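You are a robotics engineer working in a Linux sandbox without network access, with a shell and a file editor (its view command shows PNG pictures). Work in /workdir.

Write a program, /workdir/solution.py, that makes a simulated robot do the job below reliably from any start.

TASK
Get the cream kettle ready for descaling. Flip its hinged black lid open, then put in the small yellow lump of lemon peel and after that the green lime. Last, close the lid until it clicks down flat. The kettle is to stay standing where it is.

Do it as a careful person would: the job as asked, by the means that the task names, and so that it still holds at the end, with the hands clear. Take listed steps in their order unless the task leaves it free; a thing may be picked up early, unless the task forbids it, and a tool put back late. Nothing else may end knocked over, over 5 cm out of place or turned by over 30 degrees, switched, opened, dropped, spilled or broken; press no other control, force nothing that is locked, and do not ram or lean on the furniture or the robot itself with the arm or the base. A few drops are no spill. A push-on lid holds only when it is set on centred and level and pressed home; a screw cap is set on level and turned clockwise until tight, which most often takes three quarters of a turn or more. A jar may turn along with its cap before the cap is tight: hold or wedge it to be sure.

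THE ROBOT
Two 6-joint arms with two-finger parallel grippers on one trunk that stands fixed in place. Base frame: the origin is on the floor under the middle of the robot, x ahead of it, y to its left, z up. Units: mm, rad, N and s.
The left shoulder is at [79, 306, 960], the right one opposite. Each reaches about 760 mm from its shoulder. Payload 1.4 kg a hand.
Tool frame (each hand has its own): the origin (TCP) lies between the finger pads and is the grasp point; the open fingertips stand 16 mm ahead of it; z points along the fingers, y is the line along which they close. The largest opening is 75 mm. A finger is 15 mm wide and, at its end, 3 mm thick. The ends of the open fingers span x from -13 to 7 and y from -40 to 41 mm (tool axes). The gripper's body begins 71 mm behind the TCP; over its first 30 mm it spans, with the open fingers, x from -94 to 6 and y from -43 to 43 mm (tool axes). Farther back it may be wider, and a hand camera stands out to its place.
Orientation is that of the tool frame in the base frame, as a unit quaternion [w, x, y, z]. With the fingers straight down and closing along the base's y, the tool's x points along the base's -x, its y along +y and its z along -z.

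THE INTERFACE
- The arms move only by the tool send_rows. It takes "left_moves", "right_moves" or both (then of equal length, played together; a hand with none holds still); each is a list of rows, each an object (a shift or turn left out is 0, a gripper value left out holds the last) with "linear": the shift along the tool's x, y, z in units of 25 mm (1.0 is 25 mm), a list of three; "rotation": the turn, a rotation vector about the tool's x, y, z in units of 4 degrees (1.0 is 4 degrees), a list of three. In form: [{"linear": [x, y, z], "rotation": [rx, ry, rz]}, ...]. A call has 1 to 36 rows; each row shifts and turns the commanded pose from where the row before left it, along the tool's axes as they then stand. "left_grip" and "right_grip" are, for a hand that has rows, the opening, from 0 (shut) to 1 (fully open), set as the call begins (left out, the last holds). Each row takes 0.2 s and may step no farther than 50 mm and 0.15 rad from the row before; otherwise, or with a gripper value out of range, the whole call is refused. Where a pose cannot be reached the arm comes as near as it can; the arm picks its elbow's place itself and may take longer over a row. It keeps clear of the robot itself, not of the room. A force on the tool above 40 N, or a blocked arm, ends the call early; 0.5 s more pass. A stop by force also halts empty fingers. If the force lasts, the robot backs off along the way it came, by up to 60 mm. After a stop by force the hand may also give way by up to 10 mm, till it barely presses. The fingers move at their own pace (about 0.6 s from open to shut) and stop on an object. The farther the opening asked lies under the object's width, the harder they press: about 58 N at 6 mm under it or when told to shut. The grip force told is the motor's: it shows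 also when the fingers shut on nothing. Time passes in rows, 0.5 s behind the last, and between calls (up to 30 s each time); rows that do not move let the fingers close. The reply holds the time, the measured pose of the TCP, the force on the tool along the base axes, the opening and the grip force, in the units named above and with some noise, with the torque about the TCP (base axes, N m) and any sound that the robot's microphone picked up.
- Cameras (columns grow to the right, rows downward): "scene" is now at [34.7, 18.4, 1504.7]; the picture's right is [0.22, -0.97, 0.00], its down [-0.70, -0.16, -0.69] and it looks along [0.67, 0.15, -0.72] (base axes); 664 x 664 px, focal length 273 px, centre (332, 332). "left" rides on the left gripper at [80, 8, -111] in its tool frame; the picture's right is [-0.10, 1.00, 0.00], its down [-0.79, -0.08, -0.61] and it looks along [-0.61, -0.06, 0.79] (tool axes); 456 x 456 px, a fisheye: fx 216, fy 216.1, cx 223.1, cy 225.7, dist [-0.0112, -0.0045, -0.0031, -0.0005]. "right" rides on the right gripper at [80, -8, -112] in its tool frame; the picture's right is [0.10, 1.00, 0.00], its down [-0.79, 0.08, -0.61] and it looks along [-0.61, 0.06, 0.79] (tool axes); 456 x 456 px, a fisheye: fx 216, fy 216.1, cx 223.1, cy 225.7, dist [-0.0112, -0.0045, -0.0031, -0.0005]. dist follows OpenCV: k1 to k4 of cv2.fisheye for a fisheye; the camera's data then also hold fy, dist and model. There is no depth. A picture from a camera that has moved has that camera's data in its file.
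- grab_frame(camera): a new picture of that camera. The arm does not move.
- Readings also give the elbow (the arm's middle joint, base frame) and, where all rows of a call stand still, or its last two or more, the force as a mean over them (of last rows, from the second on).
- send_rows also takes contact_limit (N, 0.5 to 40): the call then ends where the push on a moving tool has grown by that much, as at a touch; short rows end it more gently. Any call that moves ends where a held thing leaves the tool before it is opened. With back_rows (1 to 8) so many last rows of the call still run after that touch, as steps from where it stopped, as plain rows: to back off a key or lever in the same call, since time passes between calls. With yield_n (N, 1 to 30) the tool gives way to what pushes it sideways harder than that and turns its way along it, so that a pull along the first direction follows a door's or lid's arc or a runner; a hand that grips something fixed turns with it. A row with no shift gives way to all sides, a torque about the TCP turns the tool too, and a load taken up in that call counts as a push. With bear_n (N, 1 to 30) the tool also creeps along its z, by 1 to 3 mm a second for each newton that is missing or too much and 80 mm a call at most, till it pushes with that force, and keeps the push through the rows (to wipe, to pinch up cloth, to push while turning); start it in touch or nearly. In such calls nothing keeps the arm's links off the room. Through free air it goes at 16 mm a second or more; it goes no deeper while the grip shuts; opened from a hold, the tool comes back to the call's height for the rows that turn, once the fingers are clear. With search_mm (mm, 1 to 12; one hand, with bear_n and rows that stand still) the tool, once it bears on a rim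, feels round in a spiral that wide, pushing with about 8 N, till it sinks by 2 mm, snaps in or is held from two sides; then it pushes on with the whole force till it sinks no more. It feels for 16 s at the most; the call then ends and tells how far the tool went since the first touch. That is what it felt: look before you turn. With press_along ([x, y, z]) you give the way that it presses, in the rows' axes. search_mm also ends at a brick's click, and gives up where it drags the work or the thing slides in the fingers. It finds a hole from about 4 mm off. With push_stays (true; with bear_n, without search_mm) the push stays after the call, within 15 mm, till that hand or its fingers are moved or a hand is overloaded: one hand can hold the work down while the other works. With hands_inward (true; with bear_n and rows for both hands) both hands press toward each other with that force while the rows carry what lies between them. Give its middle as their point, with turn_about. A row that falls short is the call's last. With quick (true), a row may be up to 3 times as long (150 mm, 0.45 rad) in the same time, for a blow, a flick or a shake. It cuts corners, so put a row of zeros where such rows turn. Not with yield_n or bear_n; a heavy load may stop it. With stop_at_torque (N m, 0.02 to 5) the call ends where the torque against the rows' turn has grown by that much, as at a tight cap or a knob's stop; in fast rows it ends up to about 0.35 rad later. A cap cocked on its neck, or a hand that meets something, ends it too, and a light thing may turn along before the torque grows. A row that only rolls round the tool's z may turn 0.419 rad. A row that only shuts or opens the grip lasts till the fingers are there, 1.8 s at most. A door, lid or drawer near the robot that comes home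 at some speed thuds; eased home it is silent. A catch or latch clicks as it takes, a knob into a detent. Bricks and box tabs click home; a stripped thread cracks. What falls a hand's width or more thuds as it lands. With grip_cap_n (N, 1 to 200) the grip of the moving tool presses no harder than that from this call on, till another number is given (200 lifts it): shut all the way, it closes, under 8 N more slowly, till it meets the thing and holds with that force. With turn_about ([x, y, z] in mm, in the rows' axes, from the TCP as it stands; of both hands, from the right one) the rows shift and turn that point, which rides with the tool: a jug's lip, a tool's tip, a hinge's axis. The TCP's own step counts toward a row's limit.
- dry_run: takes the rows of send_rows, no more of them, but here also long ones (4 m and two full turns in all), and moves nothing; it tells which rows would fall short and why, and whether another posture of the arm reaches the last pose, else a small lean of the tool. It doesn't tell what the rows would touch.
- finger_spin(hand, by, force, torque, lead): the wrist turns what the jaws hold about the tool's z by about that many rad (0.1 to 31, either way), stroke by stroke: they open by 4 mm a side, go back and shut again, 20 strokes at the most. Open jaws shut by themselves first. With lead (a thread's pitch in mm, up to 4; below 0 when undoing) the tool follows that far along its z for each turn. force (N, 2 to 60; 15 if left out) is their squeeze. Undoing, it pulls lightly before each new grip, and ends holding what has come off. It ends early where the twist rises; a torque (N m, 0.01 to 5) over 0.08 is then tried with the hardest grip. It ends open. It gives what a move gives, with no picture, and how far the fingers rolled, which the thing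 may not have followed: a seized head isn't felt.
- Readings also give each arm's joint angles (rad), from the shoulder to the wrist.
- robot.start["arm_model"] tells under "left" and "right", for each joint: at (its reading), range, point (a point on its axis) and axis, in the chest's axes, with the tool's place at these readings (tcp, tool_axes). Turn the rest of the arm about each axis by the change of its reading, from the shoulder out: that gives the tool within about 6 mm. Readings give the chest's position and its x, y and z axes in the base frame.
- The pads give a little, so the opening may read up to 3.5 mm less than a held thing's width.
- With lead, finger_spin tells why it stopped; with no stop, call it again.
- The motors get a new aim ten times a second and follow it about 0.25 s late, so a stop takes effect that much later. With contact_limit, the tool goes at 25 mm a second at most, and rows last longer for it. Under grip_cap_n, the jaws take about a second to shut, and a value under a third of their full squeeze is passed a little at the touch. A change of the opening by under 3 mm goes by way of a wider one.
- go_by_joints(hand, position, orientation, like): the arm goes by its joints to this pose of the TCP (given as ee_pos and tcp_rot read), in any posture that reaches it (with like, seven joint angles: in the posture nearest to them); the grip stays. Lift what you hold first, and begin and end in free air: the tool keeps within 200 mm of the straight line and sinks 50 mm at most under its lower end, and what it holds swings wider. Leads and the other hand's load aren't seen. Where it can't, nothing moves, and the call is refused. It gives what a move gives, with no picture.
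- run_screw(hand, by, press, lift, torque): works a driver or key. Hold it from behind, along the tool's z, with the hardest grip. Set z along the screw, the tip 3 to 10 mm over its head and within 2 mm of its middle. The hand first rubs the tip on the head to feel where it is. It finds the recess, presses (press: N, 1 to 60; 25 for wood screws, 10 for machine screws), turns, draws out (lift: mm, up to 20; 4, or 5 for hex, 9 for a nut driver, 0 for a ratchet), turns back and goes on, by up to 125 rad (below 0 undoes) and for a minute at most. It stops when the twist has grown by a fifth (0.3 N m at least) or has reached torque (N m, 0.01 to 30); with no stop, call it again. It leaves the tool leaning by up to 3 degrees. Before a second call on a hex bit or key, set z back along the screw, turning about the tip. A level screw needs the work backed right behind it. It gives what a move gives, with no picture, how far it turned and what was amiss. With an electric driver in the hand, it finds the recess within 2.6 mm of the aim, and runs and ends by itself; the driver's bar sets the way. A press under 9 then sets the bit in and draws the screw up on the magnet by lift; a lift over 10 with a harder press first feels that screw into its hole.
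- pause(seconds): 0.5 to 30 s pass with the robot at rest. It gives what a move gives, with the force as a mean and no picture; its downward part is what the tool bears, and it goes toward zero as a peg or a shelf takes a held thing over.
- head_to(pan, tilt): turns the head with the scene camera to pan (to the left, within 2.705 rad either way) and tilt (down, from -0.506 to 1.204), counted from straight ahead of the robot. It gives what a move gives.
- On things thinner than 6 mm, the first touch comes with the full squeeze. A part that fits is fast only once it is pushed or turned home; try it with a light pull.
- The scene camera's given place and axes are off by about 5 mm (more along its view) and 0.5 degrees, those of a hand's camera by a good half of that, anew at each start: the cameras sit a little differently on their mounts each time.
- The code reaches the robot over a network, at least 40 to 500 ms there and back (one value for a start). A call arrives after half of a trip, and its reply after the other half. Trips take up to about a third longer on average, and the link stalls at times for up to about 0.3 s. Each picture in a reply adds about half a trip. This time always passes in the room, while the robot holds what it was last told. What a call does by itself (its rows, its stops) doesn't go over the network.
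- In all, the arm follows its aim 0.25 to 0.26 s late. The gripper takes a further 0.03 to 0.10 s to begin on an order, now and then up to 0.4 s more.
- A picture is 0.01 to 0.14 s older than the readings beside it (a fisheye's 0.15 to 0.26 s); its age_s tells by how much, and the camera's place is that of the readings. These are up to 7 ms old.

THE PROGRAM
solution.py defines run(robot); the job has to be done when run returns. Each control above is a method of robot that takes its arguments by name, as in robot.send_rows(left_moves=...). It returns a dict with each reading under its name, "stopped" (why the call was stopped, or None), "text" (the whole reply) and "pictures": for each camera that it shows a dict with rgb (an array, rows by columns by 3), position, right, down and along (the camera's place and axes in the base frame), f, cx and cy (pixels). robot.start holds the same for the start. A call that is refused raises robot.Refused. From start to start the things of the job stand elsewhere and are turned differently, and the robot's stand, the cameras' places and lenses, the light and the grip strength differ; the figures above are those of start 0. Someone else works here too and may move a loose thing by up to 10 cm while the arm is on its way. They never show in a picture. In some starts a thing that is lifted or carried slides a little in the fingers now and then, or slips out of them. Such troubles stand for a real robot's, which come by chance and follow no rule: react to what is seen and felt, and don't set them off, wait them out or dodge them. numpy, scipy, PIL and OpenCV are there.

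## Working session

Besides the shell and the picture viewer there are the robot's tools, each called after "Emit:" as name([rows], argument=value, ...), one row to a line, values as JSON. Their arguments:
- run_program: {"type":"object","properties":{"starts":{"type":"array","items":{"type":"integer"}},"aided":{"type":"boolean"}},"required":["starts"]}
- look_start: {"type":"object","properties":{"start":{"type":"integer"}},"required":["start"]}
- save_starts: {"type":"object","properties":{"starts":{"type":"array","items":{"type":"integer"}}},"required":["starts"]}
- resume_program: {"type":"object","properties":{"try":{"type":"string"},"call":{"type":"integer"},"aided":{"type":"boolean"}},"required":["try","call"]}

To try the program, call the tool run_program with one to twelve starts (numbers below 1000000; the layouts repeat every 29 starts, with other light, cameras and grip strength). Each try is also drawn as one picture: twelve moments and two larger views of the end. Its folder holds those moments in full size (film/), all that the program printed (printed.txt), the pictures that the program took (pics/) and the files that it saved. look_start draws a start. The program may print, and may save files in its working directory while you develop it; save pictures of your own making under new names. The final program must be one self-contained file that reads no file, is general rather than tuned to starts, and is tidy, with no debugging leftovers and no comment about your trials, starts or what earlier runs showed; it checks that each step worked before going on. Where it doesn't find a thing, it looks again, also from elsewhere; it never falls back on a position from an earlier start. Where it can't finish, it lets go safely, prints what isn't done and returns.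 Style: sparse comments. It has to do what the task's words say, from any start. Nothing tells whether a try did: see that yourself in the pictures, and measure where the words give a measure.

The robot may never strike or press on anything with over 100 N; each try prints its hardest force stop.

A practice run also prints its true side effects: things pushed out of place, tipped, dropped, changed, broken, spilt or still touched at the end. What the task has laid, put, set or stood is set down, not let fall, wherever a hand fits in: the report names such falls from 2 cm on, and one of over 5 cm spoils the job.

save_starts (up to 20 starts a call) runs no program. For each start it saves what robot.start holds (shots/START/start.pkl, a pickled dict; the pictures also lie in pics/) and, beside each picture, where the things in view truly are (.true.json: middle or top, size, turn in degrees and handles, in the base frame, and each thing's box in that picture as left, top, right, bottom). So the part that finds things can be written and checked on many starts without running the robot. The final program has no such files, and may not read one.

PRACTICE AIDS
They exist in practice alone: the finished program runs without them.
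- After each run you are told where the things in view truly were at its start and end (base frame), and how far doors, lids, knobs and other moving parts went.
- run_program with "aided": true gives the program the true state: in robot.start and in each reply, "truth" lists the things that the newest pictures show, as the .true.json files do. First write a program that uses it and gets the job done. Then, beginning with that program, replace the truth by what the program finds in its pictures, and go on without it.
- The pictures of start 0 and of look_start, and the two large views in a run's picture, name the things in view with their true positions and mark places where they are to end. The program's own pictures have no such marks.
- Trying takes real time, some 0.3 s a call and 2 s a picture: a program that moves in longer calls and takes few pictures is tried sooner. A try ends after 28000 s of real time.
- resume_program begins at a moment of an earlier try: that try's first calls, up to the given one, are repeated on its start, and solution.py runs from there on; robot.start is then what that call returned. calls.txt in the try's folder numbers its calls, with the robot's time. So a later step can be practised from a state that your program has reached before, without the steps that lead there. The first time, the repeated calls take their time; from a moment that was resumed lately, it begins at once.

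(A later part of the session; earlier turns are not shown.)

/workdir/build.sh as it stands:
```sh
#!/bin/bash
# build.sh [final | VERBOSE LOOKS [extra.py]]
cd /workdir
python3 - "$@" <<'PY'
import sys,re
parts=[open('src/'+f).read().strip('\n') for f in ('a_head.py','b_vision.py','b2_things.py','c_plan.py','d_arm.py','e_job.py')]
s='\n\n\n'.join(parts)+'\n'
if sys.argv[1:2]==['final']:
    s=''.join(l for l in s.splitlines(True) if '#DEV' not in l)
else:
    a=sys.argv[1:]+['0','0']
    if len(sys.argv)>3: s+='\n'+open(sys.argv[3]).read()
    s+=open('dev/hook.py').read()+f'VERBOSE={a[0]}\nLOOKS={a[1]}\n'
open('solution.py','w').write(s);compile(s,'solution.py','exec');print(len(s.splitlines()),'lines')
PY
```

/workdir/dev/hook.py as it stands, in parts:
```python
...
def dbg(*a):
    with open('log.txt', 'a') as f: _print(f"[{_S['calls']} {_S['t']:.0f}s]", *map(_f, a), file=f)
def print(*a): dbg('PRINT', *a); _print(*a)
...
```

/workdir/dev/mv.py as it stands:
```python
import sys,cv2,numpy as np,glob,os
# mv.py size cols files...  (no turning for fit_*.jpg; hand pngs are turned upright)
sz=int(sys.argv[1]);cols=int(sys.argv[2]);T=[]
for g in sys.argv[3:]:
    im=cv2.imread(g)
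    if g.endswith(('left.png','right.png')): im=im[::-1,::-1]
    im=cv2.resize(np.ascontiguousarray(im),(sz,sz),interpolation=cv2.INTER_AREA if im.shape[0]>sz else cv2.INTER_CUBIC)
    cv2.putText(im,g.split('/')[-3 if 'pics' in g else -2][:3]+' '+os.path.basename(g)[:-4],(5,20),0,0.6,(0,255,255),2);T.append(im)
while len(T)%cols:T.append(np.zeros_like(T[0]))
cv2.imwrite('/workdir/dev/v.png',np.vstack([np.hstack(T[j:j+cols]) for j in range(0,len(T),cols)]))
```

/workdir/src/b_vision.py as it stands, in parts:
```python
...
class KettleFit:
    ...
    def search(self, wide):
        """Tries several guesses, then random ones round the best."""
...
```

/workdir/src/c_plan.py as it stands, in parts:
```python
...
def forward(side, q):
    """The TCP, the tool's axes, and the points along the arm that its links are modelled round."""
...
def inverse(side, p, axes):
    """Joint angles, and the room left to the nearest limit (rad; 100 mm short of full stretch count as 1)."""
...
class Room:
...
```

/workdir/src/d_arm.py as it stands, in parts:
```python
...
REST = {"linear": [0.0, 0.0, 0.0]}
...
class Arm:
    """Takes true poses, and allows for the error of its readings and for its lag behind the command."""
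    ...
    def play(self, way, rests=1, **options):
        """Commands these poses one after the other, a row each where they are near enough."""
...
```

```bash
cd /workdir; cat > dev/x_osc.py <<'E'
def run(robot):
    room=Room();arm=Arm(robot,'left',room);room.arms['left']=arm
    q0=np.array([-0.141,0.776,0.963,0.517,-0.18,0.15]);q1=np.array([-0.159,1.085,0.411,0.774,-0.157,0.127])
    arm.command=forward('left',q0)[:2]
    def show(t):
        q=inverse('left',*arm.command)[0]
        dbg(t,'cmd',arm.command[0],'rd-cmd',arm.reading[0]-arm.command[0],'dq',(arm.joints-q)*1000,'elb',q[2])
    for t in (0.3,0.55,0.75,0.9,1.0):
        arm.play([forward('left',q0+(q1-q0)*t)[:2]]);show(t)
        for k in range(4):
            arm.play([],rests=1);show('   rest')
        robot.grab_frame(camera='left')
    r=robot.send_rows(left_moves=[REST]);dbg(r['text'])
    r=robot.dry_run(left_moves=[REST]);dbg(r['text'])
E
./build.sh 1 0 dev/x_osc.py
```

```text
1651 lines
```

Emit:
resume_program(try="024_start27", call=19, aided=true)

```text
start 27: the program ran to its end; ended at 77 s after 25 calls; force stops 1, the hardest at 40 N; side effects: none; picture: runs/025_start27/film.png
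truly, at the start (base frame, mm): kettle lid middle [555.0, 14.0, 1113.0], turned to -0.0 degrees (shut 0.0, open 82.0); lemon peel middle [728.0, 173.0, 925.0], turned 120.0 degrees; kettle middle [571.0, 37.0, 1012.0], turned 55.0 degrees; lime middle [566.0, -240.0, 937.0], turned 174.0 degrees; carrot end middle [412.0, -168.0, 925.0], turned -45.0 degrees; kettle switch middle [664.0, 0.0, 936.0], turned to -0.0 degrees (shut 0.0, open 14.0); salad spinner middle [728.0, -432.0, 991.0], turned 135.0 degrees
truly, at the end (base frame, mm): kettle lid middle [599.0, 56.0, 1170.0], turned to 81.9 degrees (shut 0.0, open 82.0); lemon peel middle [728.0, 173.0, 925.0], turned 120.0 degrees; kettle middle [584.0, 40.0, 1012.0], turned 46.0 degrees; lime middle [566.0, -240.0, 937.0], turned 174.0 degrees; top snack drawer middle [778.0, 22.0, 746.0], slid to 0.0 (shut 0.0, open 475.0); carrot end middle [412.0, -168.0, 925.0], turned -45.0 degrees; blue dish cloth middle [803.0, -190.0, 915.0]; salad spinner crank middle [729.0, -418.0, 1085.0], turned to 0.0 degrees (shut 0.0, open 360.0); salad spinner middle [728.0, -432.0, 991.0], turned 135.0 degrees; salad spinner lid middle [737.0, -423.0, 1065.0], turned to -0.0 degrees (shut 0.0, open 100.0); spinner basket middle [735.0, -424.0, 976.0], turned to 0.0 degrees (shut 0.0, open 360.0)
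truly, parts that move: kettle lid turns from 0 (shut) to 82 (open) degrees: -0 at the start, -0 to 81.9 on the way, 81.9 at the end; kettle switch turns from 0 (shut) to 14 (open) degrees: -0 at the start, -0 to -0 on the way, 0 at the end; spinner basket turns from 0 (shut) to 360 (open) degrees: 0 at the start, 0 to 0 on the way, 0 at the end; salad spinner crank turns from 0 (shut) to 360 (open) degrees: 0 at the start, 0 to 0 on the way, 0 at the end; salad spinner lid turns from 0 (shut) to 100 (open) degrees: -0 at the start, -0 to -0 on the way, -0 at the end; top snack drawer slides from 0 (shut) to 475 (open) mm: 0 at the start, 0 to 0 on the way, 0 at the end
Traceback (most recent call last):
  File "solution.py", line 1646, in run
    try: _run(_Spy(robot))
         ~~~~^^^^^^^^^^^^^
  File "solution.py", line 1574, in run
    arm.play([forward('left',q0+(q1-q0)*t)[:2]]);show(t)
    ~~~~~~~~^^^^^^^^^^^^^^^^^^^^^^^^^^^^^^^^^^^^
  File "solution.py", line 1101, in play
    raise Stopped(f"the {self.side} arm was stopped: {reply['stopped']}")
<run_path>.Stopped: the left arm was stopped: stopped in row 2 (left hand): the force on the tool passed its limit at 40 N (the readings are from after the stop); the commanded pose is now the measured one

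cpu 0 calls 25 time 77.3
```

```bash
cd /workdir; cut -c1-220 runs/025_start27/log.txt | head -60; ls runs/025_start27/pics
```

```text
[1 55s]    left 2 rows [678.4 189.5 984.8] F [-10.5   1.3  -3.6] w 52.30   
[1 55s] 0.30 cmd [677.8 186.2 981.3] rd-cmd [0.6 3.3 3.5] dq [  4.4 -15.9  22.9 -20.2   3.7   0.3] elb 0.80
[2 56s]    left 1 rows [678.5 189.5 984.9] F [-9.5  0.8 -2.3] w 52.30   
[2 56s]    rest cmd [677.8 186.2 981.3] rd-cmd [0.7 3.3 3.6] dq [  4.4 -15.1  21.1 -19.2   3.6   0.3] elb 0.80
[3 57s]    left 1 rows [678.5 189.5 985. ] F [-9.5  2.2 -2.8] w 52.30   
[3 57s]    rest cmd [677.8 186.2 981.3] rd-cmd [0.7 3.3 3.7] dq [  4.4 -15.   20.5 -18.7   3.6   0.3] elb 0.80
[4 58s]    left 1 rows [678.5 189.5 985.1] F [-9.5  1.4 -1.8] w 52.30   
[4 58s]    rest cmd [677.8 186.2 981.3] rd-cmd [0.7 3.3 3.8] dq [  4.4 -14.9  20.  -18.2   3.6   0.3] elb 0.80
[5 59s]    left 1 rows [678.6 189.4 985.1] F [-8.6  2.  -4. ] w 52.30   
[5 59s]    rest cmd [677.8 186.2 981.3] rd-cmd [0.8 3.2 3.8] dq [  4.2 -14.1  18.6 -17.7   3.8   0.2] elb 0.80
[7 61s]    left 2 rows [686.3 185.8 983.8] F [-13.8   2.7  -3.6] w 52.30   
[7 61s] 0.55 cmd [686.6 182.7 979.7] rd-cmd [-0.3  3.1  4.1] dq [  4.1 -24.5  37.1 -25.3   1.8   3.1] elb 0.66
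[8 62s]    left 1 rows [686.7 185.8 985.5] F [-7.3  1.3 -2.4] w 52.30   
[8 62s]    rest cmd [686.6 182.7 979.7] rd-cmd [0.1 3.1 5.8] dq [  4.9 -22.9  29.2 -21.6  -0.8   2.8] elb 0.66
[9 63s]    left 1 rows [686.7 185.8 985.5] F [-8.1  0.  -1.5] w 52.30   
[9 63s]    rest cmd [686.6 182.7 979.7] rd-cmd [0.1 3.1 5.8] dq [  4.9 -22.9  29.2 -21.6  -0.8   2.8] elb 0.66
[10 64s]    left 1 rows [686.7 185.7 985.5] F [-8.2  1.2 -1.1] w 52.30   
[10 64s]    rest cmd [686.6 182.7 979.7] rd-cmd [0.1 3.  5.8] dq [  4.7 -22.8  29.  -21.5  -0.7   2.7] elb 0.66
[11 65s]    left 1 rows [686.7 185.7 985.5] F [-6.6  1.8 -2.1] w 52.30   
[11 65s]    rest cmd [686.6 182.7 979.7] rd-cmd [0.1 3.  5.8] dq [  4.7 -22.8  29.  -21.5  -0.7   2.7] elb 0.66
[13 66s]    left 2 rows [690.6 182.9 979. ] F [-13.5   2.6  -4.9] w 52.30   
[13 66s] 0.75 cmd [692.  180.1 977.7] rd-cmd [-1.4  2.8  1.3] dq [  4.2 -30.   54.9 -29.8  -2.6   6.8] elb 0.55
[14 67s]    left 1 rows [692.1 183.  983.1] F [-11.3   1.5  -2.4] w 52.30   
[14 67s]    rest cmd [692.  180.1 977.7] rd-cmd [0.1 2.9 5.4] dq [  4.8 -29.4  44.  -30.2  -3.3   6.9] elb 0.55
[15 68s]    left 1 rows [692.1 182.9 983.2] F [-11.5   2.1  -3.1] w 52.30   
[15 68s]    rest cmd [692.  180.1 977.7] rd-cmd [0.1 2.8 5.5] dq [  4.7 -29.   42.8 -29.4  -3.1   6.7] elb 0.55
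[16 69s]    left 1 rows [692.3 182.9 984.1] F [-10.9   2.   -3.4] w 52.30   
[16 69s]    rest cmd [692.  180.1 977.7] rd-cmd [0.3 2.8 6.4] dq [  4.8 -30.9  44.4 -31.8  -3.4   6.8] elb 0.55
[17 70s]    left 1 rows [692.3 182.9 984.1] F [-10.    2.2  -2.5] w 52.30   
[17 70s]    rest cmd [692.  180.1 977.7] rd-cmd [0.3 2.8 6.4] dq [  4.8 -30.9  44.4 -31.8  -3.4   6.8] elb 0.55
[19 72s]    left 2 rows [696.5 180.9 989.5] F [-15.2   2.5  -3.1] w 52.30   
[19 72s] 0.90 cmd [695.1 178.3 975.6] rd-cmd [ 1.4  2.6 13.9] dq [  5.3 -28.3  17.2 -18.6  -4.4   2.2] elb 0.47
[20 73s]    left 1 rows [694.1 181.1 980.8] F [-15.1   2.7  -5.2] w 52.30   
[20 73s]    rest cmd [695.1 178.3 975.6] rd-cmd [-1.   2.8  5.2] dq [  5.4 -19.6  20.6  -6.5  -5.9   2.1] elb 0.47
[21 74s]    left 1 rows [694.1 181.  980.6] F [-15.4   2.   -4.4] w 52.30   
[21 74s]    rest cmd [695.1 178.3 975.6] rd-cmd [-1.   2.7  5. ] dq [  5.3 -20.2  22.7  -8.   -5.8   1.9] elb 0.47
[22 75s]    left 1 rows [694.1 180.9 980.5] F [-15.5   2.8  -4.3] w 52.30   
[22 75s]    rest cmd [695.1 178.3 975.6] rd-cmd [-1.   2.6  4.9] dq [  5.1 -20.5  23.6  -8.6  -5.6   1.8] elb 0.47
[23 76s]    left 1 rows [694.1 180.9 980.4] F [-15.    2.8  -4.4] w 52.30   
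[23 76s]    rest cmd [695.1 178.3 975.6] rd-cmd [-1.   2.6  4.8] dq [  5.1 -20.9  24.8  -9.4  -5.6   1.8] elb 0.47
[25 77s]    left 2 rows [690.3 180.9 949. ] F [11.2 -1.1  2.6] w 52.30  stopped in row 2 (left hand): the force on the tool passed its limit at 40 N (the readings are from after the stop); the commanded pose is now the m
[25 77s] PRINT Traceback (most recent call last):
  File "solution.py", line 1646, in run
    try: _run(_Spy(robot))
         ~~~~^^^^^^^^^^^^^
  File "solution.py", line 1574, in run
    arm.play([forward('left',q0+(q1-q0)*t)[:2]]);show(t)
    ~~~~~~~~^^^^^^^^^^^^^^^^^^^^^^^^^^^^^^^^^^^^
  File "solution.py", line 1101, in play
    raise Stopped(f"the {self.side} arm was stopped: {reply['stopped']}")
<run_path>.Stopped: the left arm was stopped: stopped in row 2 (left hand): the force on the tool passed its limit at 40 N (the readings are from after the stop); the commanded pose is now the measured one

[25 77s] PRINT cpu 0 calls 25 time 77.30
032_left.json
032_left.png
040_left.json
040_left.png
047_left.json
047_left.png
054_left.json
054_left.png
```

```bash
cd /workdir; python3 - <<'E'
import pickle,numpy as np,glob
np.set_printoptions(precision=1,suppress=True,linewidth=200)
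for d in sorted(glob.glob('runs/02[1-4]_*')):
    if 'start27' in d: continue
    try: J=pickle.load(open(d+'/joints.pkl','rb'))
    except: continue
    for c,s,qc,qr,qa,cmd,rd,F in J or []:
        if qc[2]<0.66: print(d[5:],c,s[0],'elb %.2f %.2f'%(qc[2],qr[2]),'rd-cmd',rd[0]-cmd[0],'z %.0f'%cmd[0][2],'F',F)
E
python3 dev/mv.py 456 4 runs/025_start27/pics/0*_left.png
```

```text
024_start15 11 r elb 0.63 0.65 rd-cmd [-4.1 -0.8  2.9] z 1131 F [-5.6 -3.2 -2.4]
024_start15 12 r elb 0.62 0.61 rd-cmd [-2.9  0.5  3.2] z 1131 F [-3.4 -2.3 -2.2]
024_start15 14 r elb 0.64 0.62 rd-cmd [ 2.3  2.1 -8.1] z 1137 F [-2.3 -0.4 -3. ]
024_start15 15 r elb 0.64 0.62 rd-cmd [ 1.5  3.  -4.7] z 1137 F [3.1 1.1 3. ]
024_start23 52 r elb 0.66 0.65 rd-cmd [ 1.6 -1.5  9.1] z 928 F [-8.3 -1.  -0.8]
024_start23 54 r elb 0.66 0.66 rd-cmd [ 1.3 -2.2  7.2] z 928 F [10.8  0.4  1.7]
024_start5 77 r elb 0.56 0.56 rd-cmd [-1.2  0.6  1.6] z 1011 F [-4.7  0.5 -1.5]
024_start5 94 r elb 0.60 0.59 rd-cmd [-0.8  0.8  1.5] z 1008 F [-8.1  2.1 -3.1]
024_start5 99 r elb 0.50 0.52 rd-cmd [-0.4  0.9 -0.6] z 1011 F [-2.3  0.4 -1.3]
024_start5 104 r elb 0.57 0.60 rd-cmd [-1.1  1.2  1.5] z 1010 F [-6.7  3.3 -2.5]
024_start8 46 r elb 0.41 0.44 rd-cmd [ 1.9  2.  15.8] z 978 F [-11.7   0.   -2.9]
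024_start8 47 r elb 0.39 0.41 rd-cmd [13.6  3.7 61.1] z 965 F [-10.   -0.7   5.2]
024_start8 49 r elb 0.65 0.47 rd-cmd [ 48.4   4.9 -99. ] z 1077 F [13.4  0.7  2.3]
024_start8 55 r elb 0.41 0.53 rd-cmd [ 1.1  1.3 30.3] z 978 F [-14.8  -0.1  -5. ]
024_start8 56 r elb 0.38 0.45 rd-cmd [ 1.4  2.1 22.9] z 967 F [-2.9  0.1 -0.7]
024_start8 58 r elb 0.58 0.58 rd-cmd [-2.1  0.6 12.9] z 1051 F [7.6 0.6 3.6]
024_start8 63 r elb 0.41 0.46 rd-cmd [ 0.6  0.6 28.1] z 978 F [-12.5  -0.3  -2.5]
024_start8 64 r elb 0.39 0.42 rd-cmd [ 7.9  1.7 49.5] z 966 F [-11.1  -2.    1.9]
024_start8 66 r elb 0.62 0.48 rd-cmd [ 45.8   3.3 -97.5] z 1071 F [-2.5  0.6 -4.1]
024_start8 67 r elb 0.63 0.63 rd-cmd [ 2.6  1.  16.5] z 1046 F [9.1 0.2 5.2]
024_start8 72 r elb 0.41 0.51 rd-cmd [ 3.6  1.  36.8] z 978 F [-12.4   0.5  -3.6]
024_start8 73 r elb 0.39 0.42 rd-cmd [ 7.7  1.  37.6] z 964 F [ 0.6 -0.1  3. ]
024_start8 75 r elb 0.59 0.65 rd-cmd [-1.7 -0.2  0.1] z 1059 F [14.1  1.3  6.2]
```

View /workdir/dev/v.png

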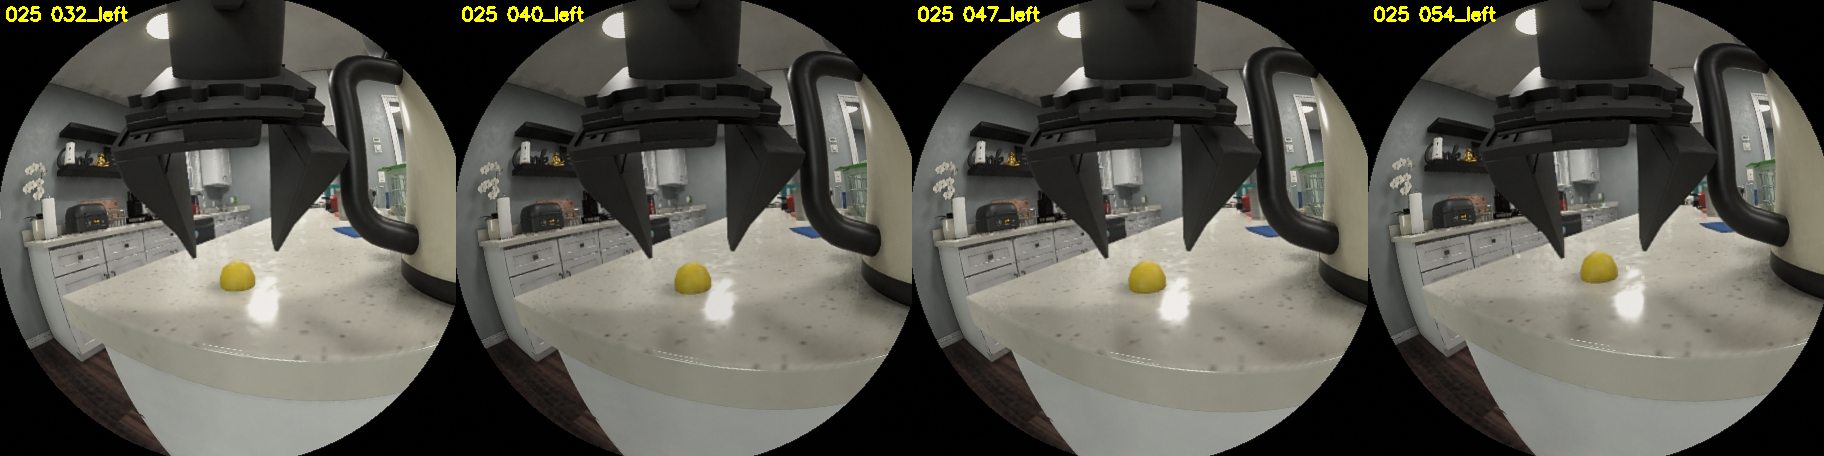

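```bash
cd /workdir; cat dev/lib.py | head -30; cat dev/t_plan.py | head -30; cat dev/t_tab.py; cat > dev/t_dist.py <<'E'
import pickle,json,numpy as np
for s in range(29):
    T=json.load(open(f'shots/{s}/pics/000_scene.true.json'))
    T=T if isinstance(T,list) else T.get('things',T)
    d={t['name']:t for t in T}
    o=f'{s:2d} '
    k=d['kettle'];y=np.radians(k['yaw']);f=np.array(k['centre'][:2])-31*np.array([np.cos(y),np.sin(y)])
    o+=f"K {f[0]:.0f},{f[1]:.0f} {k['yaw']:.0f} "
    for n in ('lemon peel','lime','carrot end'):
        if n in d:
            c=np.array(d[n]['centre'][:2]);o+=f" | {n[:4]} {c[0]:.0f},{c[1]:.0f}"
            if n!='carrot end': o+=f" L{np.hypot(*(c-[60,300])):.0f} R{np.hypot(*(c-[60,-300])):.0f}"
    print(o)
E
python3 dev/t_dist.py
```

```text
import sys,pickle,json,time,glob,os
exec(''.join(open('/workdir/src/'+f).read() for f in ['a_head.py','b_vision.py','b2_things.py','c_plan.py']))
np.set_printoptions(precision=1,suppress=True,linewidth=170)
def load_pic(png):
    d=json.load(open(png[:-4]+'.json'));d['rgb']=cv2.imread(png)[:,:,::-1];return d
def sheet(T,cols,f='/workdir/dev/v.png'):
    T=list(T)
    while len(T)%cols:T.append(np.zeros_like(T[0]))
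    cv2.imwrite(f,np.vstack([np.hstack(T[j:j+cols]) for j in range(0,len(T),cols)]))
def wrap(a): return (a+np.pi)%(2*np.pi)-np.pi
def draw(fit,size=900,half=None,top=False,tag=''):
    points,part,pixels,normals,miss,w=fit.debug
    sel=pixels[part<=NECK] if top else pixels
    c=(sel.min(0)+sel.max(0))/2;half=half or (sel.max(0)-sel.min(0)).max()/2+12;k=size/2/half
    s=-1 if fit.picture.dist is not None else 1
    M=np.array([[s*k,0,size/2-s*k*c[0]],[0,s*k,size/2-s*k*c[1]]],float)
    im=cv2.warpAffine((255*(fit.picture.rgb[:,:,::-1]/255)**0.7).astype(np.uint8),M,(size,size),flags=cv2.INTER_CUBIC)
    for p,m,ww in zip(pixels,miss,w):
        cv2.circle(im,tuple(np.round(M@[p[0],p[1],1]).astype(int)),2,(0,255,0) if abs(m)<1.3 and ww>.3 else (0,0,255),-1)
    cv2.putText(im,tag+f' q{fit.quality:.2f}',(5,20),0,0.7,(0,255,255),2)
    return im
def fit_of(rec):
    pic=Picture(rec['data']);pic.usable=np.unpackbits(rec['usable'])[:pic.usable.size].reshape(pic.usable.shape)
    return KettleFit(pic,Kettle(*rec['kettle']),rec['pivot'],rec['spread'],rec['x'])
def use(name):
    exec(open('/workdir/dev/'+name+'.py').read().split("\nif __name__")[0],globals())
if 'LID_CLOUD' not in globals(): use('shape')
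exec(open('/workdir/dev/lib.py').read())
from multiprocessing import Pool
def room_of(i):
    T={t['name']:t for t in json.load(open(f'/workdir/shots/{i}/pics/000_scene.true.json'))['things']}
    k=T['kettle'];y=k['yaw']*DEG
    r=Room();r.kettle=Kettle(np.array(k['centre'])-[31*np.cos(y),31*np.sin(y),98],y)
    r.things={n:Thing(n,[*t['centre'][:2],COUNTER+WAIST[n]],t['yaw']*DEG) for n,t in T.items() if n in SIZES}
    r.posts=find_posts(Picture(load_pic(f'/workdir/shots/{i}/pics/000_scene.png')))
    return r
def ang(R): 
    M=R;h=np.arctan2(M[1,2],M[0,2]);p=-np.arcsin(M[2,2]);L=aim(h,p).T@R
    return ','.join(map(str,np.round(np.degrees([h,p,np.arctan2(L[1,0],L[0,0])])).astype(int).tolist()))
def xy(p):return f'{p[0]:.0f},{p[1]:.0f}'
def one(i):
    r=room_of(i);t0=time.time();s=f'{i} K {xy(r.kettle.foot)} y{r.kettle.yaw/DEG:.0f} '
    a=cheapest(plan_knob(r,sd,LID_OPEN) for sd in SIDES)
    s+=f'knob {a.cost:.1f} '+(f'{a.side[0]} {np.round(np.array(a.hold[:3])/DEG).astype(int)}' if a.cost<99 else '')
    if a.cost>1.5:
        b=cheapest(plan_two_hands(r,sd) for sd in SIDES)
        s+=f' two {b.cost:.1f} '+(f'{b.lift.side[0]} {np.round(np.array(b.lift.hold)/DEG).astype(int)} {ang(b.axes)}' if b.cost<99 else '')
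    r.kettle.lid=LID_OPEN
    if a.cost>1.5:
        b=cheapest(plan_hook(r,sd) for sd in SIDES);s+=f' hook {b.cost:.1f} '+(f'{b.side[0]} {np.array(b.hook)/DEG}' if b.cost<99 else '')
    for n,sd in((PEEL,'left'),(LIME,'right')):
        b=plan_pick(r,sd,n);s+=f' | {xy(r.things[n].centre)} {b.cost:.1f} '+(f'{ang(b.axes)} {b.opening:.0f}' if b.cost<99 else '')
        b=plan_drop(r,sd,SIZES[n],HOLDS[n][0]);s+=f' drop {b.cost:.1f} '+(f'{ang(b.axes)} h{b.place[2]-RIM:.0f}' if b.cost<99 else '')
    return s+f' {time.time()-t0:.0f}s'
if __name__=='__main__':
    print('\n'.join(Pool(2).map(one,list(map(int,sys.argv[1:])) or range(29))))
exec(open('/workdir/dev/lib.py').read());use('t_plan')
def one(i):
    r=room_of(i);r.kettle.lid=LID_OPEN;s=f'{i:2d} K {xy(r.kettle.foot)} y{r.kettle.yaw/DEG:.0f} C {xy(r.things[CARROT].centre) if CARROT in r.things else ""}'
    for n in (PEEL,LIME):
        s+=f' | {xy(r.things[n].centre) if n in r.things else None}'
        if n not in r.things: continue
        for sd in SIDES:
            a=plan_pick(r,sd,n);b=plan_drop(r,sd,np.append(HOLDS[n][0],SIZES[n][0]/2),30 if n==PEEL else 45)
            s+=f' {sd[0]} {a.cost:.1f}+{b.cost:.1f}'.replace('inf','x')
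    return s
if __name__=='__main__':
    print('\n'.join(Pool(2).map(one,list(map(int,sys.argv[1:])) or range(29))))
 0 K 540,138 90  | lemo 687,300 L627 R868 | lime 455,-43 L523 R471 | carr 460,-142
 1 K 552,-86 81  | lemo 583,133 L549 R679 | lime 660,-266 L825 R601 | carr 409,-320
 2 K 540,134 90  | lemo 661,289 L601 R841 | lime 528,-16 L565 R547 | carr 460,-146
 3 K 414,-58 -94  | lemo 510,208 L459 R679 | lime 646,-239 L796 R589 | carr 460,-362
 4 K 498,2 5  | lemo 530,138 L497 R642 | lime 609,-224 L759 R554 | carr 460,-231
 5 K 457,-118 -4  | lemo 579,57 L573 R630 | lime 553,-383 L842 R500 | carr 350,-370
 6 K 449,51 57  | lemo 567,307 L507 R791 | lime 680,-194 L793 R629 | carr 460,-215
 7 K 580,-44 -136  | lemo 677,252 L619 R828 | lime 678,-276 L845 R618 | carr 560,-264
 8 K 623,56 -150  | lemo 546,286 L486 R761 | lime 689,-277 L854 R629 | carr 560,-242
 9 K 447,95 117  | lemo 549,301 L489 R775 | lime 554,-195 L699 R505 | carr 351,-270
10 K 582,-42 167  | lemo 610,156 L569 R714 | lime 756,-221 L869 R700
11 K 623,63 154  | lemo 573,249 L516 R751 | lime 650,-202 L775 R598 | carr 560,-191
12 K 509,-40 -79  | lemo 460,103 L446 R568 | lime 558,-239 L734 R502 | carr 377,-380
13 K 549,49 -170  | lemo 589,190 L540 R721 | lime 446,-148 L591 R415 | carr 406,-270
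14 K 433,82 -86  | lemo 378,228 L326 R616 | lime 530,-216 L698 R477 | carr 410,-209
15 K 622,-76 -149  | lemo 629,256 L571 R796 | lime 754,-339 L943 R695 | carr 610,-328
16 K 461,-14 -7  | lemo 485,130 L458 R605 | lime 569,-155 L683 R529 | carr 510,-269
17 K 507,-153 161  | lemo 583,158 L542 R695 | lime 503,-325 L766 R444 | carr 410,-404
18 K 602,168 -150  | lemo 786,255 L727 R914 | lime 786,-132 L845 R745 | carr 560,-156
19 K 509,-4 163  | lemo 427,230 L374 R645 | lime 612,-195 L741 R562 | carr 460,-248
20 K 491,-13 114  | lemo 476,255 L418 R694 | lime 659,-301 L849 R599 | carr 460,-279
21 K 441,53 -26  | lemo 654,176 L607 R761 | lime 657,-236 L802 R600 | carr 460,-201
22 K 596,-80 -2  | lemo 598,137 L562 R693 | lime 724,-229 L849 R668 | carr 610,-375
23 K 572,78 -88  | lemo 610,190 L561 R737 | lime 754,-273 L900 R695 | carr 558,-270
24 K 468,-14 3  | lemo 682,334 L623 R888 | lime 607,-150 L708 R567 | carr 460,-201
25 K 492,-59 126  | lemo 691,54 L677 R724 | lime 538,-390 L839 R486 | carr 460,-420
26 K 444,84 -89  | lemo 657,282 L597 R834 | lime 642,-206 L771 R590 | carr 460,-197
27 K 553,12 55  | lemo 728,173 L680 R819 | lime 566,-240 L740 R510 | carr 412,-168
28 K 564,-51 86  | lemo 576,241 L519 R748 | lime 695,-249 L839 R637 | carr 560,-290
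```

```bash
cd /workdir; python3 - <<'E'
import re,glob,numpy as np
for d in sorted(glob.glob('runs/02[2-4]_*'),key=lambda s:int(s.split('start')[1])):
    o=[];side=None;last=None
    for l in open(d+'/log.txt'):
        l=re.sub(r'\s+',' ',l)
        m=re.search(r'side=(\w+)',l)
        if m and 'plan' in l: side=m.group(1)[0]
        m=re.search(r'sight (left|right) q \S+ shift \[(.*?)\] turn \[(.*?)\]',l)
        if m:
            k=('K',m.group(1)[0]);v=-np.array(m.group(2).split(),float);t=-np.array(m.group(3).split(),float)
            s=f"K{k[1]} {v.round().astype(int).tolist()}/{t.round().astype(int).tolist()}"
        else:
            m=re.search(r'sight fruit (\S+).*? \[(.*?)\]',l)
            if not m: continue
            k=('F',side);s=f"F{side} {np.array(m.group(2).split(),float).round().astype(int).tolist()}"
        if k!=last: o.append(s.replace(', ',','))
        last=k
    print(d[9:],'  '.join(o[:7]))
E
```

```text
start2 Kl [-10,-2,15]/[-1,-3,0]  Fl [-1,10,13]  Kl [-9,1,12]/[-1,-2,-1]  Fr [2,-15,-10]  Kr [13,6,-16]/[-2,2,-1]  Kl [-11,7,15]/[1,-4,1]
start3 Kr [-11,7,3]/[1,0,1]  Fl [2,16,5]  Kl [1,4,-1]/[2,-3,2]  Fr [0,2,5]  Kr [-18,12,-2]/[-1,-2,2]
start4 Kl [-16,0,9]/[-1,0,0]  Kr [-17,-1,12]/[1,-1,1]  Fl [5,2,7]  Kl [-19,-4,10]/[-3,-1,0]  Fr [4,-11,11]  Kr [-16,-1,12]/[0,-2,0]  Kl [-18,1,11]/[-2,-1,0]
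start4 Kl [-16,-1,12]/[-2,-1,0]
start5 Kr [-15,-3,8]/[3,0,-2]  Kl [2,-4,-11]/[2,0,-1]  Fl [-4,3,-7]  Kl [1,-1,-12]/[3,1,-2]  Fr [-5,-6,9]  Kr [-9,3,7]/[4,-1,-2]  Kl [-5,1,-2]/[1,2,0]
start7 Kl [-4,-2,1]/[-2,2,2]  Fl [0,4,2]  Kl [-2,4,-4]/[-3,3,2]  Fr [3,-2,5]  Kr [-8,6,-2]/[2,0,0]  Kl [-6,0,-4]/[-2,1,1]
start8 Kl [-6,5,0]/[2,-1,0]  Fl [-8,1,0]  Kl [-4,3,1]/[1,-2,0]  Fr [-28,7,-18]
start10 Kr [5,-1,5]/[-2,-3,-1]  Fl [8,-3,6]  Kl [-3,-3,7]/[-4,0,0]  Fr [12,-9,7]  Kr [2,0,4]/[0,-4,-1]
start13 Kl [-2,10,-2]/[0,2,3]  Fl [-1,13,-3]  Kl [-1,12,-2]/[-1,2,2]  Fl [3,15,-4]  Kl [-4,7,-1]/[-1,1,1]
start15 Kr [-7,-2,9]/[3,-1,1]  Fl [-3,2,-11]  Kl [16,-6,-14]/[3,-2,3]  Fr [-4,-18,13]  Kr [-9,-2,8]/[1,-1,2]
start22 Kr [15,-10,-17]/[0,5,0]  Kl [6,-2,-4]/[-1,2,0]  Fl [10,4,-2]  Kl [4,3,-7]/[-1,3,0]  Fr [15,-15,-20]  Kr [18,-7,-20]/[-3,4,0]
start23 Kr [1,7,4]/[0,-1,1]  Fl [11,10,2]  Kl [1,6,6]/[-1,-1,2]  Fr [-2,-1,10]  Kr [-3,7,1]/[0,-2,0]  Kl [-5,3,4]/[-1,-2,1]
start25 Kr [-7,1,-1]/[-1,1,0]  Fl [-8,4,9]  Kl [-13,0,9]/[-1,0,1]  Fr [-10,-1,4]  Kr [-4,5,1]/[0,1,-1]
start27 Kl [7,6,-18]/[3,4,2]  Fl [-15,6,-24]
```

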